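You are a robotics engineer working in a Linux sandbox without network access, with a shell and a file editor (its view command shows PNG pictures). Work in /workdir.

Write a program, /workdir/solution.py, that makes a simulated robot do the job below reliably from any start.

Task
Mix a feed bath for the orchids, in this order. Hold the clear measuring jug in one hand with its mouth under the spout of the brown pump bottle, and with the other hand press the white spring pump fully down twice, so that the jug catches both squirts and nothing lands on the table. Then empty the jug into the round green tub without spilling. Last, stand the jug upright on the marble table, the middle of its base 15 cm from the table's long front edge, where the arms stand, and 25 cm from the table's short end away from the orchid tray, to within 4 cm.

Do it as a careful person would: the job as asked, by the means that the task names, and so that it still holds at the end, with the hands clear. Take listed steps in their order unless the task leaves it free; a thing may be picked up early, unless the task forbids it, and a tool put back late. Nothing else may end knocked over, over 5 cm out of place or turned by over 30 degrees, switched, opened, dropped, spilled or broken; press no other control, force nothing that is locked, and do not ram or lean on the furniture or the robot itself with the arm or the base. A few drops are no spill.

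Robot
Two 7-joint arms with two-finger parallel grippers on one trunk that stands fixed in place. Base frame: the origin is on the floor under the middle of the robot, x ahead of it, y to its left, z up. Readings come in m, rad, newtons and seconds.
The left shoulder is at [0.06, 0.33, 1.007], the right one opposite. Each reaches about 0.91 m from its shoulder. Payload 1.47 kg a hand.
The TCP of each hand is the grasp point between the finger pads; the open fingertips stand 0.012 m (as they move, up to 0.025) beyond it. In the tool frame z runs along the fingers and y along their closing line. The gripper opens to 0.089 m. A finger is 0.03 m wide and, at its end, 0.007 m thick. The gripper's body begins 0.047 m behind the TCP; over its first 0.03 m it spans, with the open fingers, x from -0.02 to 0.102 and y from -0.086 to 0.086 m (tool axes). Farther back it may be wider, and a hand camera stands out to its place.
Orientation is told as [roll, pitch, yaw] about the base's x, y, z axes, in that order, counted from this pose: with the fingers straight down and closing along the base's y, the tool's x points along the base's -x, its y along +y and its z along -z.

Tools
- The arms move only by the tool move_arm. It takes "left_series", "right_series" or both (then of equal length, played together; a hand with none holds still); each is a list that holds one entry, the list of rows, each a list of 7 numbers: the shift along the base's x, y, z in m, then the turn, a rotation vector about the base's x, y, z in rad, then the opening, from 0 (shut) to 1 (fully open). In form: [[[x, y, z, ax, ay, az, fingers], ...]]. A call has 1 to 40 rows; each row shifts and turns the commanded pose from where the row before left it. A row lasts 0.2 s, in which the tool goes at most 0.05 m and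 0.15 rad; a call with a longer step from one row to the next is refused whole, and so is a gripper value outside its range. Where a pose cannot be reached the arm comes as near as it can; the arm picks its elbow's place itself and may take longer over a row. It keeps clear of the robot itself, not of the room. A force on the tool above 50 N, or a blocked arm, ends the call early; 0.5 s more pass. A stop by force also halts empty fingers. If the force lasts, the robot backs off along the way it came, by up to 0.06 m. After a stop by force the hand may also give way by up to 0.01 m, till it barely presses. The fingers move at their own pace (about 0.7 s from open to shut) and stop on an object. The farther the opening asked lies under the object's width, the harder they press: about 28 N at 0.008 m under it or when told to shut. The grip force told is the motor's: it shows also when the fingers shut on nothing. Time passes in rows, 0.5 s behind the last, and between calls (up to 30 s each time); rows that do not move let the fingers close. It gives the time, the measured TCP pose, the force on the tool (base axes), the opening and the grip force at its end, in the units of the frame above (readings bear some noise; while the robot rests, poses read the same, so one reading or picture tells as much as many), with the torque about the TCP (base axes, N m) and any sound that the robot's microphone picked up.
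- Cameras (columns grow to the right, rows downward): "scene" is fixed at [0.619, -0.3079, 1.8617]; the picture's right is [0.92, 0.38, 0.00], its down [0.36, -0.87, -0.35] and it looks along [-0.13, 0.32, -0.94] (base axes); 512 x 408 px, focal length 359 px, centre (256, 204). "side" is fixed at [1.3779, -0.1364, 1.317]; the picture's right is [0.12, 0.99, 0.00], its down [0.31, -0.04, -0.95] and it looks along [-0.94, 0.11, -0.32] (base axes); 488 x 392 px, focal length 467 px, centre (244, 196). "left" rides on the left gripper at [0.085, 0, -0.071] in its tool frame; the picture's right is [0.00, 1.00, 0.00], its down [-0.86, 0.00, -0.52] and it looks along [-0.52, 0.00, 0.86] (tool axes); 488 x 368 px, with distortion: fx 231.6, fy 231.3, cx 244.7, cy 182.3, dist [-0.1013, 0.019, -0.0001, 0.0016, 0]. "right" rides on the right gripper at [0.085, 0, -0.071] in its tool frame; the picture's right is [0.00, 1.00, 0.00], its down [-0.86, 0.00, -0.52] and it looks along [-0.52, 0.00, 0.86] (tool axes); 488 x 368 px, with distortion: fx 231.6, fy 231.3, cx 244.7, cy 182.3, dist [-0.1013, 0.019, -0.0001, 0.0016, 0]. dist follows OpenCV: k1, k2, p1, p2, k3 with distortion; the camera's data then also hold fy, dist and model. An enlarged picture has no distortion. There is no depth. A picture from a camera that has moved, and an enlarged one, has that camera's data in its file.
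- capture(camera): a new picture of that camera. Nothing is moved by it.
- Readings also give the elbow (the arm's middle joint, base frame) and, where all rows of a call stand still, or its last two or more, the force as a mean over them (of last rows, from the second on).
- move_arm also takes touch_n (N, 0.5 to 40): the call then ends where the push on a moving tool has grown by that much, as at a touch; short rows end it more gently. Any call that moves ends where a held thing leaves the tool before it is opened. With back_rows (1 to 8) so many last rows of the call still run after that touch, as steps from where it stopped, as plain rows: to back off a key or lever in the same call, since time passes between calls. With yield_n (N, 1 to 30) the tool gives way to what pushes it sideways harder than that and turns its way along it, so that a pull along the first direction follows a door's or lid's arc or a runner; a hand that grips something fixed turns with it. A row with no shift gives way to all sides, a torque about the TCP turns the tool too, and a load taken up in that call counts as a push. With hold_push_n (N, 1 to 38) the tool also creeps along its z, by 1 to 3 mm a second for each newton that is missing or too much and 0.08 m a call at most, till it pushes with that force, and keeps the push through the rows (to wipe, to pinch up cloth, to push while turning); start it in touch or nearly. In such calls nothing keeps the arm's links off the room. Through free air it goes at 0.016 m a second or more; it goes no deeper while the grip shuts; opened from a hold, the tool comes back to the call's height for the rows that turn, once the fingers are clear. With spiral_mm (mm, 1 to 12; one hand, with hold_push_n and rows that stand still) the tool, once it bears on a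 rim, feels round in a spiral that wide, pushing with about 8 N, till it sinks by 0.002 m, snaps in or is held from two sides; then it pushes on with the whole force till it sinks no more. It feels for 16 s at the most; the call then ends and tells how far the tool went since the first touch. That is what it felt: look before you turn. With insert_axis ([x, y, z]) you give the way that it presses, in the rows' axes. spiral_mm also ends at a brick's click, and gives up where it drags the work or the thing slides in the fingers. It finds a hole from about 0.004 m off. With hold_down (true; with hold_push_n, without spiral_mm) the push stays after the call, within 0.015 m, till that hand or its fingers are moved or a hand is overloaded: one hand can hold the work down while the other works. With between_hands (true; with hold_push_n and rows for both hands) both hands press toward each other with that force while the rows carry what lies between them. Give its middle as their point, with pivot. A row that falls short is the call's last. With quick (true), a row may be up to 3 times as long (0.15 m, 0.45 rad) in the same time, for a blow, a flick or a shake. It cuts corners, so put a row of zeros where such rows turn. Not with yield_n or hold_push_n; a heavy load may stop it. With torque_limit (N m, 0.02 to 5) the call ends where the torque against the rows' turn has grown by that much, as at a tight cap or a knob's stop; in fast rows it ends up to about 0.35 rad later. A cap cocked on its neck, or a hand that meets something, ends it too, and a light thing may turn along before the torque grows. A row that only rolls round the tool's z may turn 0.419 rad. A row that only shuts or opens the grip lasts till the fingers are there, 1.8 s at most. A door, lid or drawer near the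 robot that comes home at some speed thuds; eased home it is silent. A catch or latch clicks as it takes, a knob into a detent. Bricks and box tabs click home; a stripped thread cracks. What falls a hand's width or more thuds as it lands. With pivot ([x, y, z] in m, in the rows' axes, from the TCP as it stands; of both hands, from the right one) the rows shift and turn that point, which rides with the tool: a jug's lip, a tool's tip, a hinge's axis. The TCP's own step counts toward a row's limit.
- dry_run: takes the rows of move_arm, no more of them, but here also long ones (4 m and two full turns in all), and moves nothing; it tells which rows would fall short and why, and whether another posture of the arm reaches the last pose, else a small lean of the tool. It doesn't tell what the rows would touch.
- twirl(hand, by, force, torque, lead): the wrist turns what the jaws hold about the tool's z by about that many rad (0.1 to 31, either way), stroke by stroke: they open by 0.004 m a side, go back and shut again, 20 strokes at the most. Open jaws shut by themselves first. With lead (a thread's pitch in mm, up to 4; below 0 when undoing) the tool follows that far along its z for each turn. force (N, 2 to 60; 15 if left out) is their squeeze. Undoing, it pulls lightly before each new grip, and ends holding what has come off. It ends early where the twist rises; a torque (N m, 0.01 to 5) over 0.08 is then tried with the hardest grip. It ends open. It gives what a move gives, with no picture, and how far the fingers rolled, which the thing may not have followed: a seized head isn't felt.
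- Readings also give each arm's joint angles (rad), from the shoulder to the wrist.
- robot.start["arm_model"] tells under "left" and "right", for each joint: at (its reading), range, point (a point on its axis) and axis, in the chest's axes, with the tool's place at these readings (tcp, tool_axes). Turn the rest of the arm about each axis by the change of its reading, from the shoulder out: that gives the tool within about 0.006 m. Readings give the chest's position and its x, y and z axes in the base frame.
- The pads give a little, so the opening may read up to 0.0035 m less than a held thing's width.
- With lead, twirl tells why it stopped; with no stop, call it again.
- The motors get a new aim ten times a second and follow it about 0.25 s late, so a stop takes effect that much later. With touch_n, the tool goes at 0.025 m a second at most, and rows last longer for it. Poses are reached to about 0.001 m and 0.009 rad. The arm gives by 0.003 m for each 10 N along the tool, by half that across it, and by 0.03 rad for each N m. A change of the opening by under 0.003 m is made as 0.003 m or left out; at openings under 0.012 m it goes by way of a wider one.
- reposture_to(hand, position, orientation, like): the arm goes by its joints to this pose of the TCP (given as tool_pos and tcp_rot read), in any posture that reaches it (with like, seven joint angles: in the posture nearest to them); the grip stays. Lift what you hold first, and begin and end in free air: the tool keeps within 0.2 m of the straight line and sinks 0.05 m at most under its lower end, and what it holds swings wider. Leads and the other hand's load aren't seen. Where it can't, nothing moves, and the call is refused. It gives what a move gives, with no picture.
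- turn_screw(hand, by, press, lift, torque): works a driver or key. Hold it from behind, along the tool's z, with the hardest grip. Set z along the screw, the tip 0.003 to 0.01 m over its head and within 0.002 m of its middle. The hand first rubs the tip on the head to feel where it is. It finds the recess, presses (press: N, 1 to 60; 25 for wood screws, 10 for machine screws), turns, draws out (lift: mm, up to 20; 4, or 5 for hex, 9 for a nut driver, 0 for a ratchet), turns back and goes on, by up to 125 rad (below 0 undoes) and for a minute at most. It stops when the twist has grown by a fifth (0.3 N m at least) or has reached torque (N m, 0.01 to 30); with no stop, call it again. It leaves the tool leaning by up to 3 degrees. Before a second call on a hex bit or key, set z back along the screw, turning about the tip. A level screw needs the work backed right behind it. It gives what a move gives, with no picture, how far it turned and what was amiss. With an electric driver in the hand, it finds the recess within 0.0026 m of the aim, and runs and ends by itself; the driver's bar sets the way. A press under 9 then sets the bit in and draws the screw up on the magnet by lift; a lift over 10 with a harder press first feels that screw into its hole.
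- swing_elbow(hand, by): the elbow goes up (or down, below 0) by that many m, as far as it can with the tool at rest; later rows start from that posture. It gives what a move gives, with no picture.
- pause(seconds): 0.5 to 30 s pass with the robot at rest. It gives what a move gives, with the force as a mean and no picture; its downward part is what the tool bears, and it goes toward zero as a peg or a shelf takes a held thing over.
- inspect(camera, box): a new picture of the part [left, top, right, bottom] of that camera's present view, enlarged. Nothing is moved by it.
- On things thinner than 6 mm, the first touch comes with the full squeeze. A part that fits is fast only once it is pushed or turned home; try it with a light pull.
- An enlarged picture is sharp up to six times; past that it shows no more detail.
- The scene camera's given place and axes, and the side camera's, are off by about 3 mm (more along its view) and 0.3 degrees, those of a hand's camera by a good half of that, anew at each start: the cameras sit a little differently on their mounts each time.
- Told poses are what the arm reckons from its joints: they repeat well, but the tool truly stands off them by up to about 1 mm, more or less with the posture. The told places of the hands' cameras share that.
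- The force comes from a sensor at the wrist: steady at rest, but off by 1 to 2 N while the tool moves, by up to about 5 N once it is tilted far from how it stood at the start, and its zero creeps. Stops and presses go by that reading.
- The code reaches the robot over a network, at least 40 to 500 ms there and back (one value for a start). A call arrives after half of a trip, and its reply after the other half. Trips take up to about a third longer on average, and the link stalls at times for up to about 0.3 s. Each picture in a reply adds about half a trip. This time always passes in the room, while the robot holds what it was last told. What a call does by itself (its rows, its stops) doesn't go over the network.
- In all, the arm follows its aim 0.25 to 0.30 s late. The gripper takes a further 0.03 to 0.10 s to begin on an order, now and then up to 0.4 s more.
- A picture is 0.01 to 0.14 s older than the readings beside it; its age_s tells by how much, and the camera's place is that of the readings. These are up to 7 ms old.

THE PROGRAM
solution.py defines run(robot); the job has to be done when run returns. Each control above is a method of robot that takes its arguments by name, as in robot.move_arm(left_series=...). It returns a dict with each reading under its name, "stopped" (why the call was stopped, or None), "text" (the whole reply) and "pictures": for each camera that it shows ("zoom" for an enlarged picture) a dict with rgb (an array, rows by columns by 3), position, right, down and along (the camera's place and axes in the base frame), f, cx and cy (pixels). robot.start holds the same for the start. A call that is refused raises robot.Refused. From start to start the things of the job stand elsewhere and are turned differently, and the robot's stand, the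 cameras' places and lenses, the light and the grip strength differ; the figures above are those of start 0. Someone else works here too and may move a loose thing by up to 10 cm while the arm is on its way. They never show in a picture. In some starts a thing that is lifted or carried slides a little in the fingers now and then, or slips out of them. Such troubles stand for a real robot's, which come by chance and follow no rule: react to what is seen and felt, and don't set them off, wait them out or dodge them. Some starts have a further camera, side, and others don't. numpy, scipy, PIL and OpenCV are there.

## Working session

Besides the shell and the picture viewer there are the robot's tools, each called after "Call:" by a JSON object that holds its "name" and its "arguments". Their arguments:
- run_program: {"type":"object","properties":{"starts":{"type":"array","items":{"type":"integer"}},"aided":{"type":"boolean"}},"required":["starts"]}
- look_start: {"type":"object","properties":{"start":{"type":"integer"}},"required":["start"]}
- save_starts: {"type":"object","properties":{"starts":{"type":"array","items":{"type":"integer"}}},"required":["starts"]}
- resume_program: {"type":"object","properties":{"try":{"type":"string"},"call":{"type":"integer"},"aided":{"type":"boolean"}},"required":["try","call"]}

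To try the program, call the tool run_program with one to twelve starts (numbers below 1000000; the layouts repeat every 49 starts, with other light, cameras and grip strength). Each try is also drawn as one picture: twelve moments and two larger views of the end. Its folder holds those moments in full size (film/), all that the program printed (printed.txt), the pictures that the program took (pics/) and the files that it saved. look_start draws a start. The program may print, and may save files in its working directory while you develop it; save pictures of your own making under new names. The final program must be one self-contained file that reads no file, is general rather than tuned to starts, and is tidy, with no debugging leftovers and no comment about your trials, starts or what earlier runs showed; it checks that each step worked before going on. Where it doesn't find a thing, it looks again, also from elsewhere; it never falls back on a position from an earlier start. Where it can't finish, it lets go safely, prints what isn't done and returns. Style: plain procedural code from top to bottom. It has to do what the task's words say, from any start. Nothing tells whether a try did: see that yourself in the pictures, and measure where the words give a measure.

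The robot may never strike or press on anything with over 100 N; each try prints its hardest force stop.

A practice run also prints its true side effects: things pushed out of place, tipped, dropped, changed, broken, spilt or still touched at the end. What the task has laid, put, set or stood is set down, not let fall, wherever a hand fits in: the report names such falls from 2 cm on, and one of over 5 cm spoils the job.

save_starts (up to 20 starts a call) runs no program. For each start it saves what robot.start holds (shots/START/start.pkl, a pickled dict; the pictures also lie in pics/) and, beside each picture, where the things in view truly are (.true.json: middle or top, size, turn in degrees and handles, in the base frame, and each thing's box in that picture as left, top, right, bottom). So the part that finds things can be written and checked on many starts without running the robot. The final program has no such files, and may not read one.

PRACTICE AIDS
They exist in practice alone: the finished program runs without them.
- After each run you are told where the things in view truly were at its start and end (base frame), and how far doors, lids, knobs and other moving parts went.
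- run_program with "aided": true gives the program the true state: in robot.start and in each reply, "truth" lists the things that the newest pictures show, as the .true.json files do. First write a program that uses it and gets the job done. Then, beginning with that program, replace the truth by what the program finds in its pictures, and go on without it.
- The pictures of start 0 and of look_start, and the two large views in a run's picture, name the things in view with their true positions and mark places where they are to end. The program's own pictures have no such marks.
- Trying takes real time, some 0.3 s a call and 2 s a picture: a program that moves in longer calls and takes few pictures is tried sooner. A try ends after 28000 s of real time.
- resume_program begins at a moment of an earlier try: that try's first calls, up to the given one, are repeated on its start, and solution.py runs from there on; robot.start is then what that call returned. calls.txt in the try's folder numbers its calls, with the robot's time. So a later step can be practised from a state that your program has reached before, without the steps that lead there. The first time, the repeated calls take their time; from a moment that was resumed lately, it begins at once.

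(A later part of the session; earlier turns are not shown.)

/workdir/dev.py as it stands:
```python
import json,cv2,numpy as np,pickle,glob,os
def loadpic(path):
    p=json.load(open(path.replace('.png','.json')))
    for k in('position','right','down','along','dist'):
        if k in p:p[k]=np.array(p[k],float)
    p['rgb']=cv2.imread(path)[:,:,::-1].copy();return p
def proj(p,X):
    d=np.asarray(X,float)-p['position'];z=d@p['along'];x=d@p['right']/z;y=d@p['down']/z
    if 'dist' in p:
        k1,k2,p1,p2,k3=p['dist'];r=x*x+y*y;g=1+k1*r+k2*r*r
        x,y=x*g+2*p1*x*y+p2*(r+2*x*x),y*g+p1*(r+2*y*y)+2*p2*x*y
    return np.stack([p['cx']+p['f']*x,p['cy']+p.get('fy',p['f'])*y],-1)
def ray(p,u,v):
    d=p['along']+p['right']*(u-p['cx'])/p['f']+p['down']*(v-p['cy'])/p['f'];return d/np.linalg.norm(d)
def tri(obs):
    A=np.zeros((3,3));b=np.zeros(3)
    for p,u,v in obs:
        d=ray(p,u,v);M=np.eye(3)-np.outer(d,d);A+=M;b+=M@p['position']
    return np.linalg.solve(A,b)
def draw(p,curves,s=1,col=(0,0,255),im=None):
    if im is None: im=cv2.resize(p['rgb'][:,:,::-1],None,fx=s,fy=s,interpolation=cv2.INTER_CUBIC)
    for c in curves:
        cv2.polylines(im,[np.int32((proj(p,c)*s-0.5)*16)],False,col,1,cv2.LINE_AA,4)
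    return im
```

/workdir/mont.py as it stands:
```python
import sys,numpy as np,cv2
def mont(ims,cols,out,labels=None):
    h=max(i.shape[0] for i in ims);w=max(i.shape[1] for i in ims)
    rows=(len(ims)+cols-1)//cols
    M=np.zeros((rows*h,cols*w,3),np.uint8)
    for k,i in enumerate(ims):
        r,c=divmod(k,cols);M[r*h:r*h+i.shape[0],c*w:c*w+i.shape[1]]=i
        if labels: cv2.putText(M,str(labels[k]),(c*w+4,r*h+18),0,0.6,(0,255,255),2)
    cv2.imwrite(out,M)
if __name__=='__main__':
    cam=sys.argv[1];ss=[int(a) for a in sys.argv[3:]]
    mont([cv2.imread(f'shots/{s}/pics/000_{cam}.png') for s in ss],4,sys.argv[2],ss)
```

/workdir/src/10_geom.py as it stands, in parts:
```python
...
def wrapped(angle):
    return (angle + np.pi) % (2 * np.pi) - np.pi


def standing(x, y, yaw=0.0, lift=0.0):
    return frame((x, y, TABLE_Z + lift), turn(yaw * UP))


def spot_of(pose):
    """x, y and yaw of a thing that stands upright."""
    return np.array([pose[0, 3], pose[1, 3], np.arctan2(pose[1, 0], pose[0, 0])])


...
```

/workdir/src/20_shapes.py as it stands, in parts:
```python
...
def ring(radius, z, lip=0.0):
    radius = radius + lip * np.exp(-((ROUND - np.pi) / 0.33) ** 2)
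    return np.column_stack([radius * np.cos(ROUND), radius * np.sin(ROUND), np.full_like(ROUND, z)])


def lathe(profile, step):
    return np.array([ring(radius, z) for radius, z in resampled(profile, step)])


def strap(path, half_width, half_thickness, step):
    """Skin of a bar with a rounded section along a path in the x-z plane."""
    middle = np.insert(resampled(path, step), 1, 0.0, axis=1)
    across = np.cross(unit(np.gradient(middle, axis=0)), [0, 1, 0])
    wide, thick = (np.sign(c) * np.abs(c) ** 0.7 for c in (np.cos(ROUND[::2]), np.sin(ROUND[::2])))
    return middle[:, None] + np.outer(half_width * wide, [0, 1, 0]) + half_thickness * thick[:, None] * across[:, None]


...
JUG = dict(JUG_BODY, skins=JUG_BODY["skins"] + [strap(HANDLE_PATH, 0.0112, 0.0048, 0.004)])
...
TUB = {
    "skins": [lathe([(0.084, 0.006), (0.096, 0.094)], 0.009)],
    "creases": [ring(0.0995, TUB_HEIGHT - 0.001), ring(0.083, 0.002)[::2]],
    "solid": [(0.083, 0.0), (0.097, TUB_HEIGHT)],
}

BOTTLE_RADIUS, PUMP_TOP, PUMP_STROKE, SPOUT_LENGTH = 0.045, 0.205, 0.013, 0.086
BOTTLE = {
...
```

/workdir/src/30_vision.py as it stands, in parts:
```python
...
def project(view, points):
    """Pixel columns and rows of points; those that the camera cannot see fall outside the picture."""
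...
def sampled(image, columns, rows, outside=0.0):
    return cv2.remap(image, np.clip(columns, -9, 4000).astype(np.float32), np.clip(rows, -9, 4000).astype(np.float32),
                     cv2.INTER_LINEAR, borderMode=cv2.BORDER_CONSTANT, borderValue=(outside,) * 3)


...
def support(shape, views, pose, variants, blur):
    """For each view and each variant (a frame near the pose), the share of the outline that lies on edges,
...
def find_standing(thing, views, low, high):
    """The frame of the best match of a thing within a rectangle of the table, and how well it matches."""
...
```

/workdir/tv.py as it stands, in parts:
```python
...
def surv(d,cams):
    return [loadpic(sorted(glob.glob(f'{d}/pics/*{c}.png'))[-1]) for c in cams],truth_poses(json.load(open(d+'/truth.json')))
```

View /workdir/v/z.png

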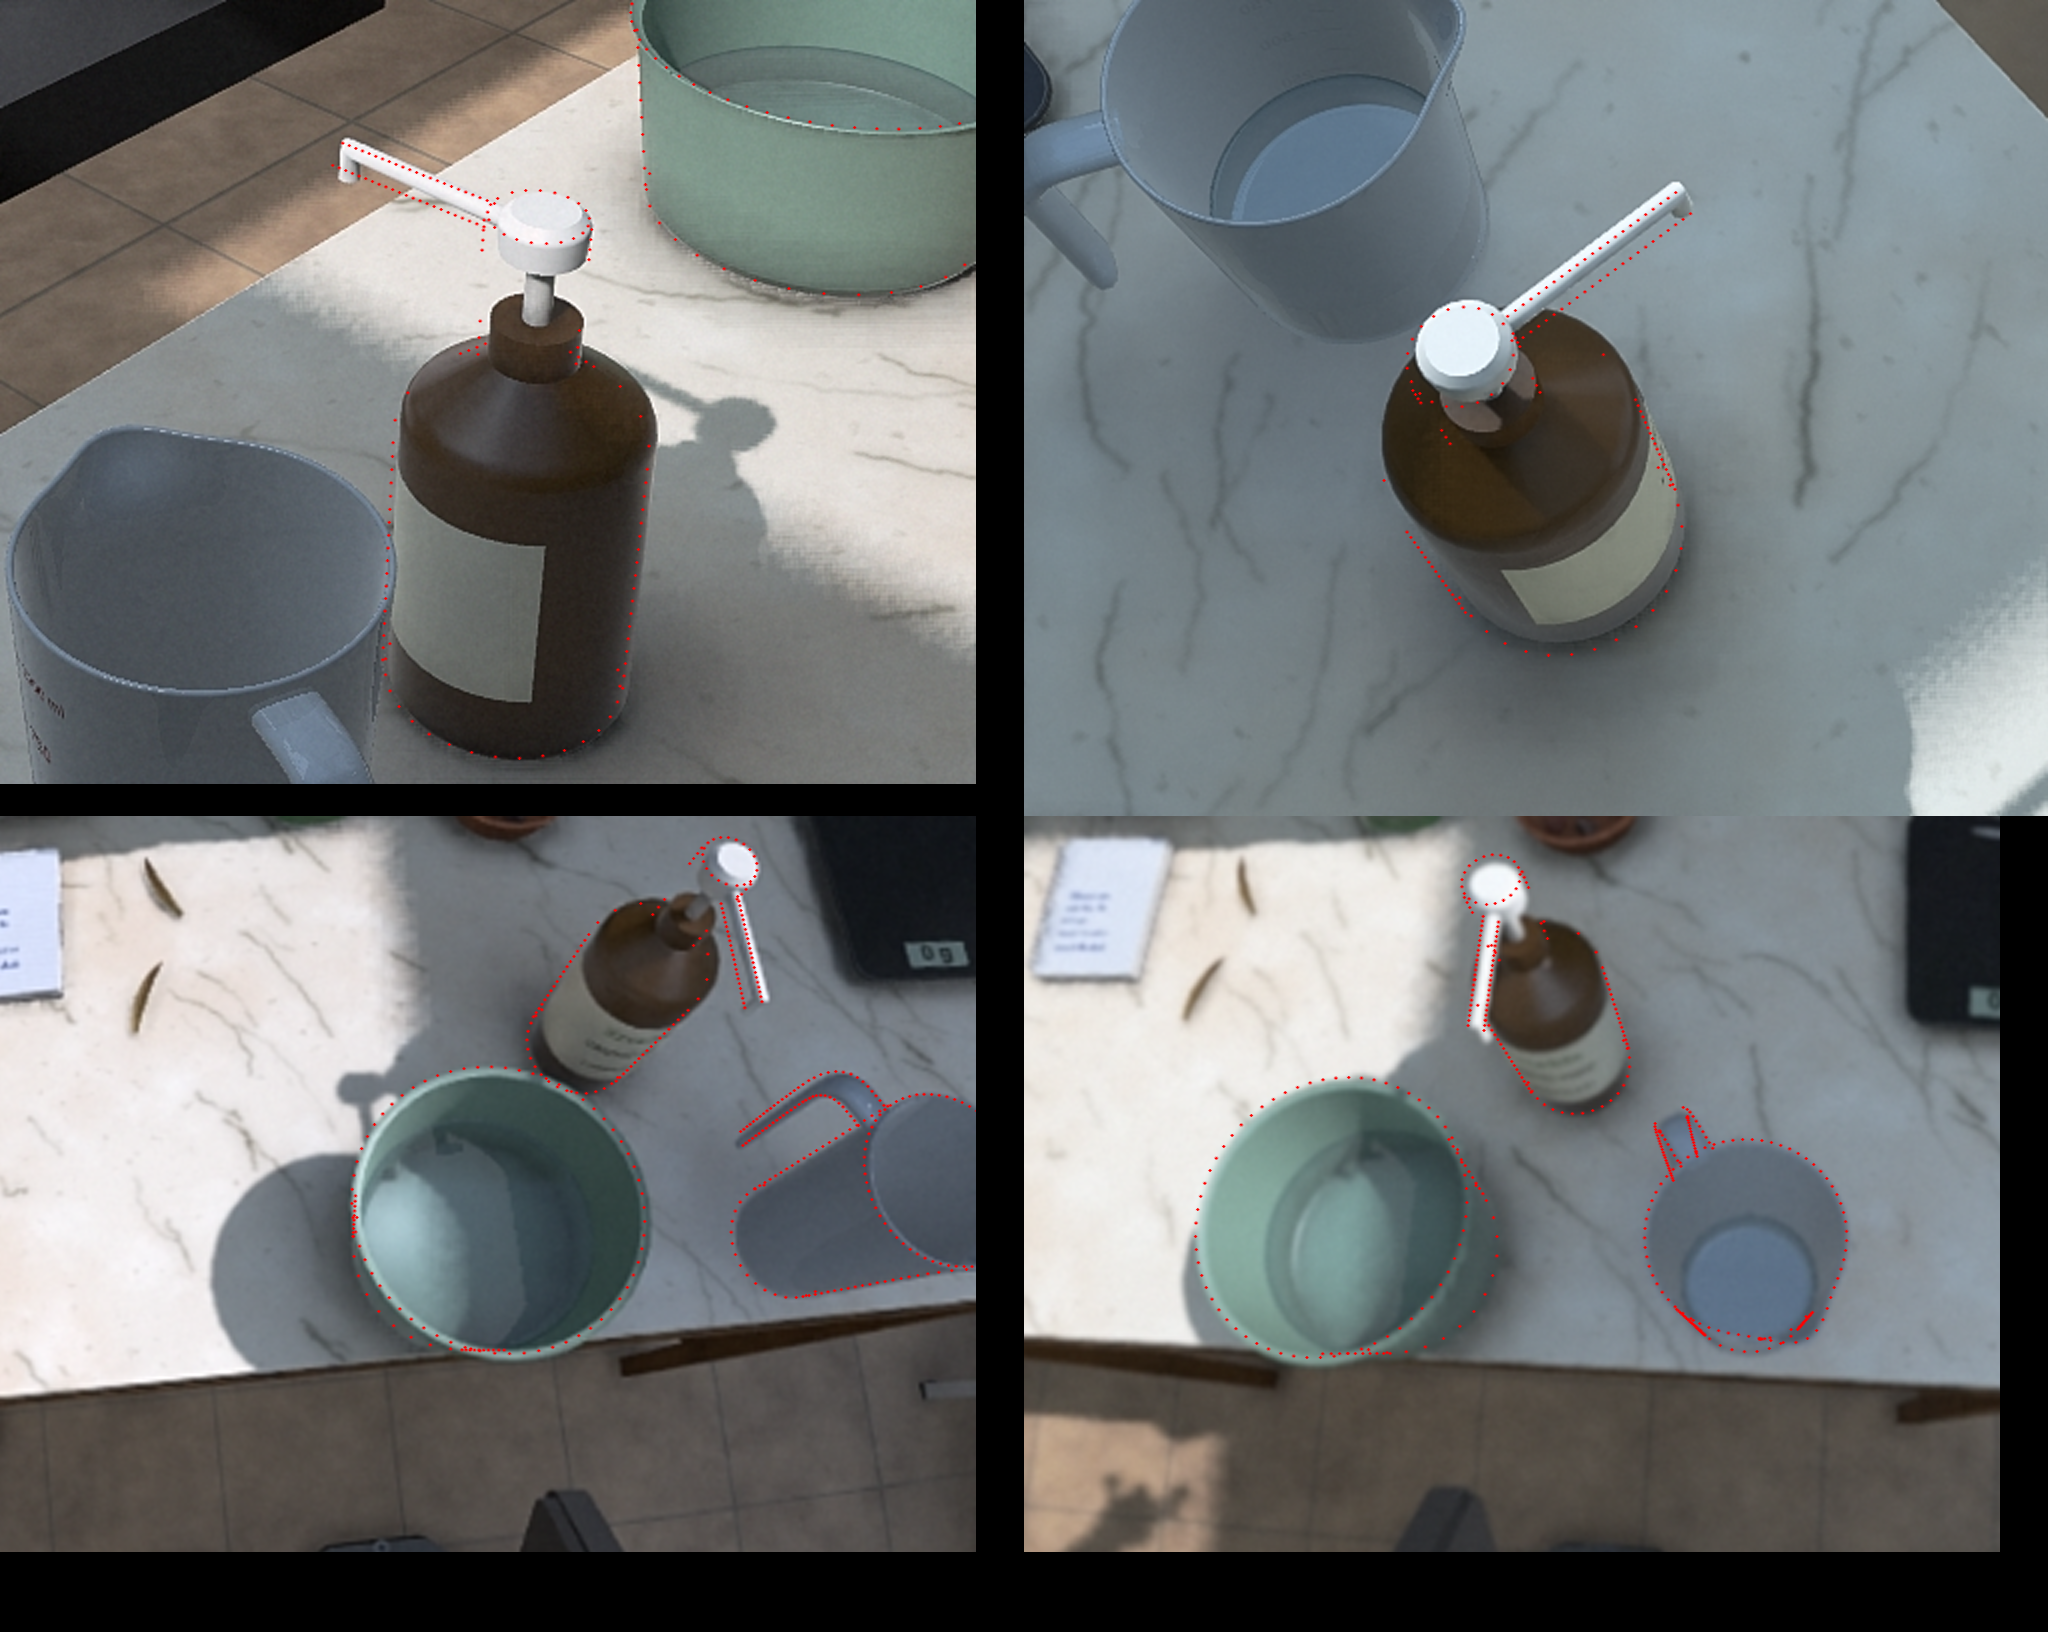

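```bash
cd /workdir; python3 - <<'E'
import re
p='src/20_shapes.py';s=open(p).read()
a=s.index('BOTTLE_RADIUS, PUMP_TOP')
s=s[:a]+'''PUMP_TOP, PUMP_STROKE, SPOUT_LENGTH = 0.205, 0.013, 0.086
NOZZLE = np.array([SPOUT_LENGTH, 0.0, 0.182])
BOTTLE = {
    "skins": [lathe([(0.0445, 0.004), (0.0445, 0.114)], 0.006), lathe([(0.0165, 0.146), (0.0165, 0.160)], 0.005),
              lathe([(0.0162, 0.189), (0.0162, 0.201)], 0.004)],
    "creases": [ring(0.043, 0.002)[::2], ring(0.0435, 0.118)[::2], ring(0.015, PUMP_TOP - 0.002)[::3]],
    "solid": [(0.045, 0.0), (0.045, 0.115), (0.017, 0.143), (0.017, 0.162), (0.004, 0.163), (0.004, 0.187),
              (0.016, 0.188), (0.016, PUMP_TOP - 0.003)],
}
SPOUT = dict(BOTTLE, creases=[], skins=[strap([(0.019, 0.197), (SPOUT_LENGTH + 0.002, 0.195)], 0.0036, 0.0036, 0.003)])
PUMP_BOTTLE = dict(BOTTLE, skins=BOTTLE["skins"] + SPOUT["skins"])


'''
open(p,'w').write(s)
E
cat > src/35_table.py <<'E'
def marble_step(views, points, inward):
    """How much paler it is inside than outside of lines on the table top (rows of points), from -1 to 1."""
    total, seen = 0.0, 0.0
    for view in views:
        paleness = cv2.GaussianBlur(np.log(view["rgb"].min(axis=2).astype(np.float32) + 10), (0, 0), 0.8)
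        deep, inside, outside = (sampled(paleness, *project(view, points + by * inward), outside=np.nan)
                                 for by in (0.025, 0.004, -0.004))
        step = np.clip((np.minimum(deep, inside) - outside) / 0.5, -1, 1)
        total, seen = total + np.nansum(step, axis=1), seen + np.isfinite(step).sum(axis=1)
    return total / np.maximum(seen, 0.5 * points.shape[1])


def find_table(views):
    """The frame at the front corner of the table's end away from the orchid tray, which stands at the robot's
    left: x runs into the table, y along its front edge. Also how clearly both edges show."""
    lines = np.array([(x, yaw) for x in np.arange(0.25, 0.7, 0.002) for yaw in rad(np.arange(-12, 12.1, 0.25))])
    inward = np.column_stack([np.cos(lines[:, 1]), np.sin(lines[:, 1]), np.zeros(len(lines))])[:, None]
    points = lines[:, None, :1] * inward + np.linspace(-0.45, 0.55, 50)[:, None] * np.cross(UP, inward) + TABLE_Z * UP
    front_scores = marble_step(views, points, inward)
    best = np.argmax(front_scores)
    inward, along = inward[best, 0], np.cross(UP, inward[best, 0])
    corners = lines[best, 0] * inward + np.arange(-1.0, 0.0, 0.002)[:, None, None] * along + TABLE_Z * UP
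    stretch = np.linspace(0.01, 0.25, 30)[:, None]
    end_scores = marble_step(views, corners + stretch * inward, along)
    edge_stops = (marble_step(views, corners + 0.5 * stretch * along, inward)
                  - marble_step(views, corners - 0.5 * stretch * along, inward))
    end = np.argmax(end_scores + 0.5 * edge_stops)
    return standing(*corners[end, 0, :2], lines[best, 1]), min(front_scores[best], end_scores[end], edge_stops[end])


E
cat > t2.py <<'E'
exec(open('tv.py').read())
offs=[]
for d in sorted(glob.glob('runs/009_*')):
    V,T=surv(d,('left','right','scene'));line=d[9:]
    t=time.time();p,m=find_table(V[:2]);e=spot_of(p)-spot_of(T['corner'])
    line+=f' table {e[0]*1e3:5.1f} {e[1]*1e3:5.1f} {np.degrees(wrapped(e[2])):6.1f} m={m:.2f} {time.time()-t:.1f}s'
    p,m=find_standing('bottle',V[:2],(0.38,-0.55),(0.86,0.62));e=spot_of(p)-spot_of(T['bottle'])
    line+=f' | bottle {e[0]*1e3:5.1f} {e[1]*1e3:5.1f} {np.degrees(wrapped(e[2])):6.1f} m={m:.2f}'
    o=[]
    for v in V:
        best=None;cx,cy=v['cx'],v['cy']
        for du in np.arange(-3,3.1,.5):
            for dv in np.arange(-3,3.1,.5):
                v['cx'],v['cy']=cx+du,cy+dv
                s=sum(support(sh,[v],T[k],T[k][None],0.6)[0].sum() for sh,k in((JUG,'jug'),(TUB,'tub'),(PUMP_BOTTLE,'bottle')))
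                if best is None or s>best[0]:best=(s,du,dv)
        o+=best[1:]
    offs.append(o);print(line,np.array(o))
print(np.mean(offs,0),np.std(offs,0))
E
python3 t2.py
```

```text
start0 table  -4.6   5.9   -0.3 m=1.00 0.5s | bottle  -3.4  -0.9    3.8 m=0.62 [ 1.5 -1.   1.   3.   0.  -0.5]
start11 table  -2.0   0.0    0.0 m=1.00 0.4s | bottle  -2.2  -0.4    0.1 m=0.69 [ 0.   0.5  0.5  2.   0.5 -0.5]
start12 table  -4.6   2.4   -0.3 m=0.46 0.4s | bottle  -1.1  -1.3   -0.2 m=0.69 [-0.5  1.   1.   0.5 -3.  -2. ]
start13 table  -1.5  -1.9    0.3 m=0.81 0.3s | bottle  -1.6  -3.1    1.7 m=0.67 [ 2.   0.5  0.5  2.  -1.5  0.5]
start22 table   0.0  -2.0    0.0 m=0.97 0.3s | bottle   1.3  -0.6    0.3 m=0.68 [-0.5  0.   1.5  0.5 -2.5 -1. ]
start27 table   0.0   2.0    0.0 m=0.50 0.4s | bottle  -0.1  -3.3    0.0 m=0.68 [ 0.   0.   1.5  0.   1.5 -1. ]
start3 table  -1.5  -2.1    0.3 m=0.99 0.4s | bottle  -2.1  -3.3   -0.4 m=0.71 [ 1.   1.   1.5  1.5  0.5 -2.5]
start32 table  -1.5  -1.9    0.3 m=1.00 0.4s | bottle  -1.2   0.6    1.6 m=0.68 [0.  0.5 0.  2.5 0.  2.5]
start41 table   2.0   0.0    0.0 m=0.53 0.4s | bottle   1.1  -1.9   -0.6 m=0.67 [ 0.   0.   0.5 -0.5 -1.   0. ]
start45 table  -6.7  -0.1   -0.3 m=0.54 0.5s | bottle  -0.9  -1.1    1.1 m=0.67 [-0.5  0.5  2.   2.  -1.  -1. ]
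start6 table  -2.0   4.0    0.0 m=0.73 0.4s | bottle   0.3   1.4    1.5 m=0.63 [-0.5 -0.5  0.   1.   0.   2. ]
start9 table  -0.2   2.1   -0.3 m=0.91 0.4s | bottle   0.8   0.3    0.3 m=0.67 [ 0. -1. -1.  0.  2. -1.]
[ 0.2083  0.125   0.75    1.2083 -0.375  -0.375 ] [0.8026 0.6495 0.8036 1.0696 1.4307 1.4013]
```

```bash
cd /workdir; ls; cat src/10_geom.py src/20_shapes.py
```

```text
dev.py
e1.py
e2.py
e3.py
e4.py
fit1.py
fit2.py
kin.py
mont.py
mot.py
mr.py
pics
runs
shots
solution.py
src
start0
t1.py
t2.py
tr.py
tv.py
v
import cv2
import numpy as np
from scipy.spatial.transform import Rotation

# ---------------------------------------------------------------- geometry
# A frame is a 4 x 4 matrix. The frame of a thing has its origin in the middle of its base.
# The jug's x runs toward its handle, the bottle's x along its spout.

UP = np.array([0.0, 0.0, 1.0])
FINGERS_DOWN = np.diag([-1.0, 1.0, -1.0])
TABLE_Z = 0.78
rad = np.radians
norm = np.linalg.norm


def turn(vector):
    return Rotation.from_rotvec(np.array(vector, float)).as_matrix()


def turn_between(start, end):
    return Rotation.from_matrix(end[:3, :3] @ start[:3, :3].T).as_rotvec()


def frame(origin=(0, 0, 0), axes=np.eye(3)):
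    result = np.eye(4)
    result[:3, :3], result[:3, 3] = axes, origin
    return result


def placed(pose, points):
    return np.asarray(points) @ pose[:3, :3].T + pose[:3, 3]


def inverse(pose):
    return np.linalg.inv(pose)


def shifted(pose, by):
    return frame(pose[:3, 3] + by, pose[:3, :3])


def heading(angle):
    return np.array([np.cos(angle), np.sin(angle), 0.0])


def wrapped(angle):
    return (angle + np.pi) % (2 * np.pi) - np.pi


def standing(x, y, yaw=0.0, lift=0.0):
    return frame((x, y, TABLE_Z + lift), turn(yaw * UP))


def spot_of(pose):
    """x, y and yaw of a thing that stands upright."""
    return np.array([pose[0, 3], pose[1, 3], np.arctan2(pose[1, 0], pose[0, 0])])


def pointing(azimuth, pitch):
    """Tool axes with the fingers along an azimuth, pitched below level, and the camera on top."""
    ahead = heading(azimuth)
    z = ahead * np.cos(pitch) - UP * np.sin(pitch)
    x = ahead * np.sin(pitch) + UP * np.cos(pitch)
    return np.column_stack([x, np.cross(z, x), z])


def unit(vectors):
    return vectors / (norm(vectors, axis=-1, keepdims=True) + 1e-12)


def resampled(corners, step):
    """Evenly spaced points along a line through the corners."""
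    corners = np.array(corners, float)
    along = np.r_[0, np.cumsum(norm(np.diff(corners, axis=0), axis=1))]
    stations = np.linspace(0, along[-1], max(2, int(along[-1] / step) + 1))
    return np.column_stack([np.interp(stations, along, column) for column in corners.T])


# ---------------------------------------------------------------- shapes of the things
# A shape has skins (grids of surface points, whose silhouettes show), creases (sharp edges)
# and a solid (radius by height) that hides what lies behind it.

ROUND = np.linspace(0, 2 * np.pi, 65)


def ring(radius, z, lip=0.0):
    radius = radius + lip * np.exp(-((ROUND - np.pi) / 0.33) ** 2)
    return np.column_stack([radius * np.cos(ROUND), radius * np.sin(ROUND), np.full_like(ROUND, z)])


def lathe(profile, step):
    return np.array([ring(radius, z) for radius, z in resampled(profile, step)])


def strap(path, half_width, half_thickness, step):
    """Skin of a bar with a rounded section along a path in the x-z plane."""
    middle = np.insert(resampled(path, step), 1, 0.0, axis=1)
    across = np.cross(unit(np.gradient(middle, axis=0)), [0, 1, 0])
    wide, thick = (np.sign(c) * np.abs(c) ** 0.7 for c in (np.cos(ROUND[::2]), np.sin(ROUND[::2])))
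    return middle[:, None] + np.outer(half_width * wide, [0, 1, 0]) + half_thickness * thick[:, None] * across[:, None]


JUG_HEIGHT, JUG_RADIUS, JUG_FOOT = 0.145, 0.059, 0.050
JUG_LIP = np.array([-0.071, 0.0, JUG_HEIGHT])
HANDLE_PATH = [(0.060, 0.1350), (0.078, 0.1355), (0.087, 0.1335), (0.093, 0.1285), (0.0965, 0.121),
               (0.0975, 0.110), (0.0965, 0.085), (0.0930, 0.038)]
JUG_BODY = {
    "skins": [np.array([ring(JUG_FOOT + 0.0095 * t, JUG_HEIGHT * t, 0.012 * max(0, (t - 0.7) / 0.3) ** 1.5)
                        for t in np.linspace(0.03, 0.97, 22)])],
    "creases": [ring(JUG_RADIUS, JUG_HEIGHT, 0.012), ring(JUG_FOOT, 0.002)[::2]],
    "solid": [(JUG_FOOT, 0.0), (JUG_RADIUS, JUG_HEIGHT)],
}
JUG = dict(JUG_BODY, skins=JUG_BODY["skins"] + [strap(HANDLE_PATH, 0.0112, 0.0048, 0.004)])
JUG_ANY_WAY = dict(JUG_BODY, skins=[lathe([(JUG_FOOT, 0.005), (JUG_RADIUS, 0.14)], 0.008)],
                   creases=[ring(JUG_RADIUS, JUG_HEIGHT), ring(JUG_FOOT, 0.002)[::2]])

TUB_HEIGHT, TUB_RADIUS = 0.103, 0.101
TUB = {
    "skins": [lathe([(0.084, 0.006), (0.096, 0.094)], 0.009)],
    "creases": [ring(0.0995, TUB_HEIGHT - 0.001), ring(0.083, 0.002)[::2]],
    "solid": [(0.083, 0.0), (0.097, TUB_HEIGHT)],
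}

PUMP_TOP, PUMP_STROKE, SPOUT_LENGTH = 0.205, 0.013, 0.086
NOZZLE = np.array([SPOUT_LENGTH, 0.0, 0.182])
BOTTLE = {
    "skins": [lathe([(0.0445, 0.004), (0.0445, 0.114)], 0.006), lathe([(0.0165, 0.146), (0.0165, 0.160)], 0.005),
              lathe([(0.0162, 0.189), (0.0162, 0.201)], 0.004)],
    "creases": [ring(0.043, 0.002)[::2], ring(0.0435, 0.118)[::2], ring(0.015, PUMP_TOP - 0.002)[::3]],
    "solid": [(0.045, 0.0), (0.045, 0.115), (0.017, 0.143), (0.017, 0.162), (0.004, 0.163), (0.004, 0.187),
              (0.016, 0.188), (0.016, PUMP_TOP - 0.003)],
}
SPOUT = dict(BOTTLE, creases=[], skins=[strap([(0.019, 0.197), (SPOUT_LENGTH + 0.002, 0.195)], 0.0036, 0.0036, 0.003)])
PUMP_BOTTLE = dict(BOTTLE, skins=BOTTLE["skins"] + SPOUT["skins"])
```

```bash
cd /workdir; cat src/30_vision.py src/35_table.py
```

```text
# ---------------------------------------------------------------- finding things in pictures

def project(view, points):
    """Pixel columns and rows of points; those that the camera cannot see fall outside the picture."""
    local = (points - view["position"]) @ np.column_stack([view["right"], view["down"], view["along"]])
    depth = np.maximum(local[..., 2], 1e-3)
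    x, y = local[..., 0] / depth, local[..., 1] / depth
    if "dist" in view:
        k1, k2, p1, p2, k3 = view["dist"]
        r2 = np.minimum(x * x + y * y, 4.0)
        gain = 1 + r2 * (k1 + r2 * (k2 + r2 * k3))
        x, y = (x * gain + 2 * p1 * x * y + p2 * (r2 + 2 * x * x), y * gain + p1 * (r2 + 2 * y * y) + 2 * p2 * x * y)
    return view["cx"] - 0.5 + view["f"] * x, view["cy"] - 0.5 + view.get("fy", view["f"]) * y


def sampled(image, columns, rows, outside=0.0):
    return cv2.remap(image, np.clip(columns, -9, 4000).astype(np.float32), np.clip(rows, -9, 4000).astype(np.float32),
                     cv2.INTER_LINEAR, borderMode=cv2.BORDER_CONSTANT, borderValue=(outside,) * 3)


def edge_field(view, blur):
    """Per pixel, the direction of the edge as a doubled angle, of length near 1 where the edge is clear."""
    if ("edges", blur) not in view:
        image = cv2.GaussianBlur(np.log(view["rgb"].astype(np.float32) + 30), (0, 0), 0.8)
        gx, gy = cv2.Scharr(image, -1, 1, 0) / 32, cv2.Scharr(image, -1, 0, 1) / 32
        parts = np.dstack([(gx * gx - gy * gy).mean(2), (2 * gx * gy).mean(2), (gx * gx + gy * gy).mean(2)])
        floor = 4 * np.quantile(parts[..., 2], 0.3) + 0.006 ** 2
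        parts = cv2.GaussianBlur(parts, (0, 0), 0.7)
        field = parts[..., :2] / (parts[..., 2:] + floor)
        view["edges", blur] = cv2.GaussianBlur(field, (0, 0), blur)
    return view["edges", blur]


def outline(shape, eye):
    """Points and directions of the lines that a shape shows to an eye, all in the shape's frame."""
    points = [crease[:-1] for crease in shape["creases"]]
    directions = [np.gradient(crease, axis=0)[:-1] for crease in shape["creases"]]
    for skin in shape["skins"]:
        lengthwise = np.gradient(skin, axis=0)
        facing = np.sum(np.cross(lengthwise, np.gradient(skin, axis=1)) * (skin - eye), axis=2)
        i, j = np.nonzero(facing[:, :-1] * facing[:, 1:] < 0)
        share = (facing[i, j] / (facing[i, j] - facing[i, j + 1]))[:, None]
        points.append(skin[i, j] * (1 - share) + skin[i, j + 1] * share)
        directions.append(lengthwise[i, j])
    points, directions = np.vstack(points), np.vstack(directions)
    probes = points[:, None] + unit(eye - points)[:, None] * np.linspace(0.004, 0.2, 20)[:, None]
    radii, heights = np.transpose(shape["solid"])
    inside = np.hypot(probes[..., 0], probes[..., 1]) < np.interp(probes[..., 2], heights, radii, 0, 0) - 0.003
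    shown = ~inside.any(axis=1)
    return points[shown], directions[shown]


def support(shape, views, pose, variants, blur):
    """For each view and each variant (a frame near the pose), the share of the outline that lies on edges,
    and for each view the share of the outline that is within the picture."""
    matched, in_view = [], []
    for view in views:
        points, directions = outline(shape, placed(inverse(pose), view["position"]))
        here = np.array(project(view, placed(pose, points)))
        du, dv = np.array(project(view, placed(pose, points + 0.1 * directions))) - here
        length = np.hypot(du, dv) + 1e-9
        weight = np.minimum(length, 1.5 * np.median(length))
        weight /= weight.sum()
        height, width = view["rgb"].shape[:2]
        in_view.append(weight @ ((here[0] > 0) & (here[0] < width) & (here[1] > 0) & (here[1] < height)))
        edges = sampled(edge_field(view, blur), *project(view, points @ variants[:, :3, :3].transpose(0, 2, 1)
                                                         + variants[:, None, :3, 3]))
        matched.append(edges[..., 0] @ (weight * (dv * dv - du * du) / length ** 2)
                       - edges[..., 1] @ (weight * 2 * du * dv / length ** 2))
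    return np.array(matched), np.array(in_view)


def varied(pose, changes, centre=(0, 0, 0)):
    """Copies of a pose, each shifted and turned about a centre by a row of six numbers, in its own axes."""
    moves = np.tile(np.eye(4), (len(changes), 1, 1))
    moves[:, :3, :3] = turn(changes[:, 3:])
    moves[:, :3, 3] = changes[:, :3] + centre - moves[:, :3, :3] @ np.array(centre, float)
    return pose @ moves


def refined(shape, views, pose, spread, centre=(0, 0, 0), blurs=(3.0, 1.5, 0.6)):
    """The best matching pose near a guess, and the share of its visible outline that lies on edges."""
    draws = np.random.default_rng(0)
    spread = np.array(spread, float)
    for blur in blurs:
        mean, mix = np.zeros(6), np.diag(spread)
        for _ in range(6):
            changes = mean + draws.standard_normal((200, 6)) @ mix
            score = support(shape, views, pose, varied(pose, changes, centre), blur)[0].sum(axis=0)
            best = changes[np.argsort(-score)[:20]]
            mix = np.linalg.cholesky((best - mean).T @ (best - mean) / 20 + np.diag(0.03 * spread + 1e-9) ** 2).T
            mean = best.mean(axis=0)
        pose, spread = varied(pose, mean[None], centre)[0], 0.45 * spread
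    matched, in_view = support(shape, views, pose, pose[None], blurs[-1])
    return pose, matched.sum() / max(in_view.sum(), 0.4)


def likely_places(shape, views, low, high, count):
    """The best matching upright places of a round shape within a rectangle of the table."""
    tile, step = 0.06, 0.004
    offsets = np.arange(-tile / 2, tile / 2, step)
    changes = np.array([[x, y, 0, 0, 0, 0] for x in offsets for y in offsets])
    places, scores = [], []
    for x in np.arange(low[0] + tile / 2, high[0] + tile / 2, tile):
        for y in np.arange(low[1] + tile / 2, high[1] + tile / 2, tile):
            variants = varied(standing(x, y), changes)
            places.append(variants[:, :2, 3])
            scores.append(support(shape, views, standing(x, y), variants, 1.5)[0].sum(axis=0))
    places, scores = np.vstack(places), np.concatenate(scores)
    found = []
    for _ in range(count):
        found.append(places[np.argmax(scores)])
        scores[norm(places - found[-1], axis=1) < 0.02] = -np.inf
    return found


def best_yaw(shape, views, x, y):
    yaws = np.linspace(-np.pi, np.pi, 24, endpoint=False)
    changes = np.array([[0, 0, 0, 0, 0, a] for a in rad(np.arange(-7.5, 7.5, 2.5))])
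    scores = [support(shape, views, standing(x, y, yaw), varied(standing(x, y, yaw), changes), 1.5)[0].sum(axis=0)
              for yaw in yaws]
    i, j = np.unravel_index(np.argmax(scores), np.shape(scores))
    return yaws[i] + changes[j, 5]


def find_standing(thing, views, low, high):
    """The frame of the best match of a thing within a rectangle of the table, and how well it matches."""
    body, pointer, whole = {"jug": (JUG_ANY_WAY, JUG, JUG), "tub": (TUB, None, TUB),
                            "bottle": (BOTTLE, SPOUT, PUMP_BOTTLE)}[thing]
    results = []
    for x, y in likely_places(body, views, low, high, 3):
        pose = refined(body, views, standing(x, y), (0.003, 0.003, 0, 0, 0, 0), blurs=(1.5,))[0]
        if pointer:
            pose = standing(*pose[:2, 3], best_yaw(pointer, views, *pose[:2, 3]))
        pose, match = refined(whole, views, pose, (0.002, 0.002, 0, 0, 0, 0.04 if pointer else 0), blurs=(1.5, 0.6))
        results.append((support(whole, views, pose, pose[None], 0.6)[0].sum(), match, standing(*spot_of(pose))))
    _, match, pose = max(results, key=lambda result: result[0])
    return pose, match


def marble_step(views, points, inward):
    """How much paler it is inside than outside of lines on the table top (rows of points), from -1 to 1."""
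    total, seen = 0.0, 0.0
    for view in views:
        paleness = cv2.GaussianBlur(np.log(view["rgb"].min(axis=2).astype(np.float32) + 10), (0, 0), 0.8)
        deep, inside, outside = (sampled(paleness, *project(view, points + by * inward), outside=np.nan)
                                 for by in (0.025, 0.004, -0.004))
        step = np.clip((np.minimum(deep, inside) - outside) / 0.5, -1, 1)
        total, seen = total + np.nansum(step, axis=1), seen + np.isfinite(step).sum(axis=1)
    return total / np.maximum(seen, 0.5 * points.shape[1])


def find_table(views):
    """The frame at the front corner of the table's end away from the orchid tray, which stands at the robot's
    left: x runs into the table, y along its front edge. Also how clearly both edges show."""
    lines = np.array([(x, yaw) for x in np.arange(0.25, 0.7, 0.002) for yaw in rad(np.arange(-12, 12.1, 0.25))])
    inward = np.column_stack([np.cos(lines[:, 1]), np.sin(lines[:, 1]), np.zeros(len(lines))])[:, None]
    points = lines[:, None, :1] * inward + np.linspace(-0.45, 0.55, 50)[:, None] * np.cross(UP, inward) + TABLE_Z * UP
    front_scores = marble_step(views, points, inward)
    best = np.argmax(front_scores)
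    inward, along = inward[best, 0], np.cross(UP, inward[best, 0])
    corners = lines[best, 0] * inward + np.arange(-1.0, 0.0, 0.002)[:, None, None] * along + TABLE_Z * UP
    stretch = np.linspace(0.01, 0.25, 30)[:, None]
    end_scores = marble_step(views, corners + stretch * inward, along)
    edge_stops = (marble_step(views, corners + 0.5 * stretch * along, inward)
                  - marble_step(views, corners - 0.5 * stretch * along, inward))
    end = np.argmax(end_scores + 0.5 * edge_stops)
    return standing(*corners[end, 0, :2], lines[best, 1]), min(front_scores[best], end_scores[end], edge_stops[end])
```

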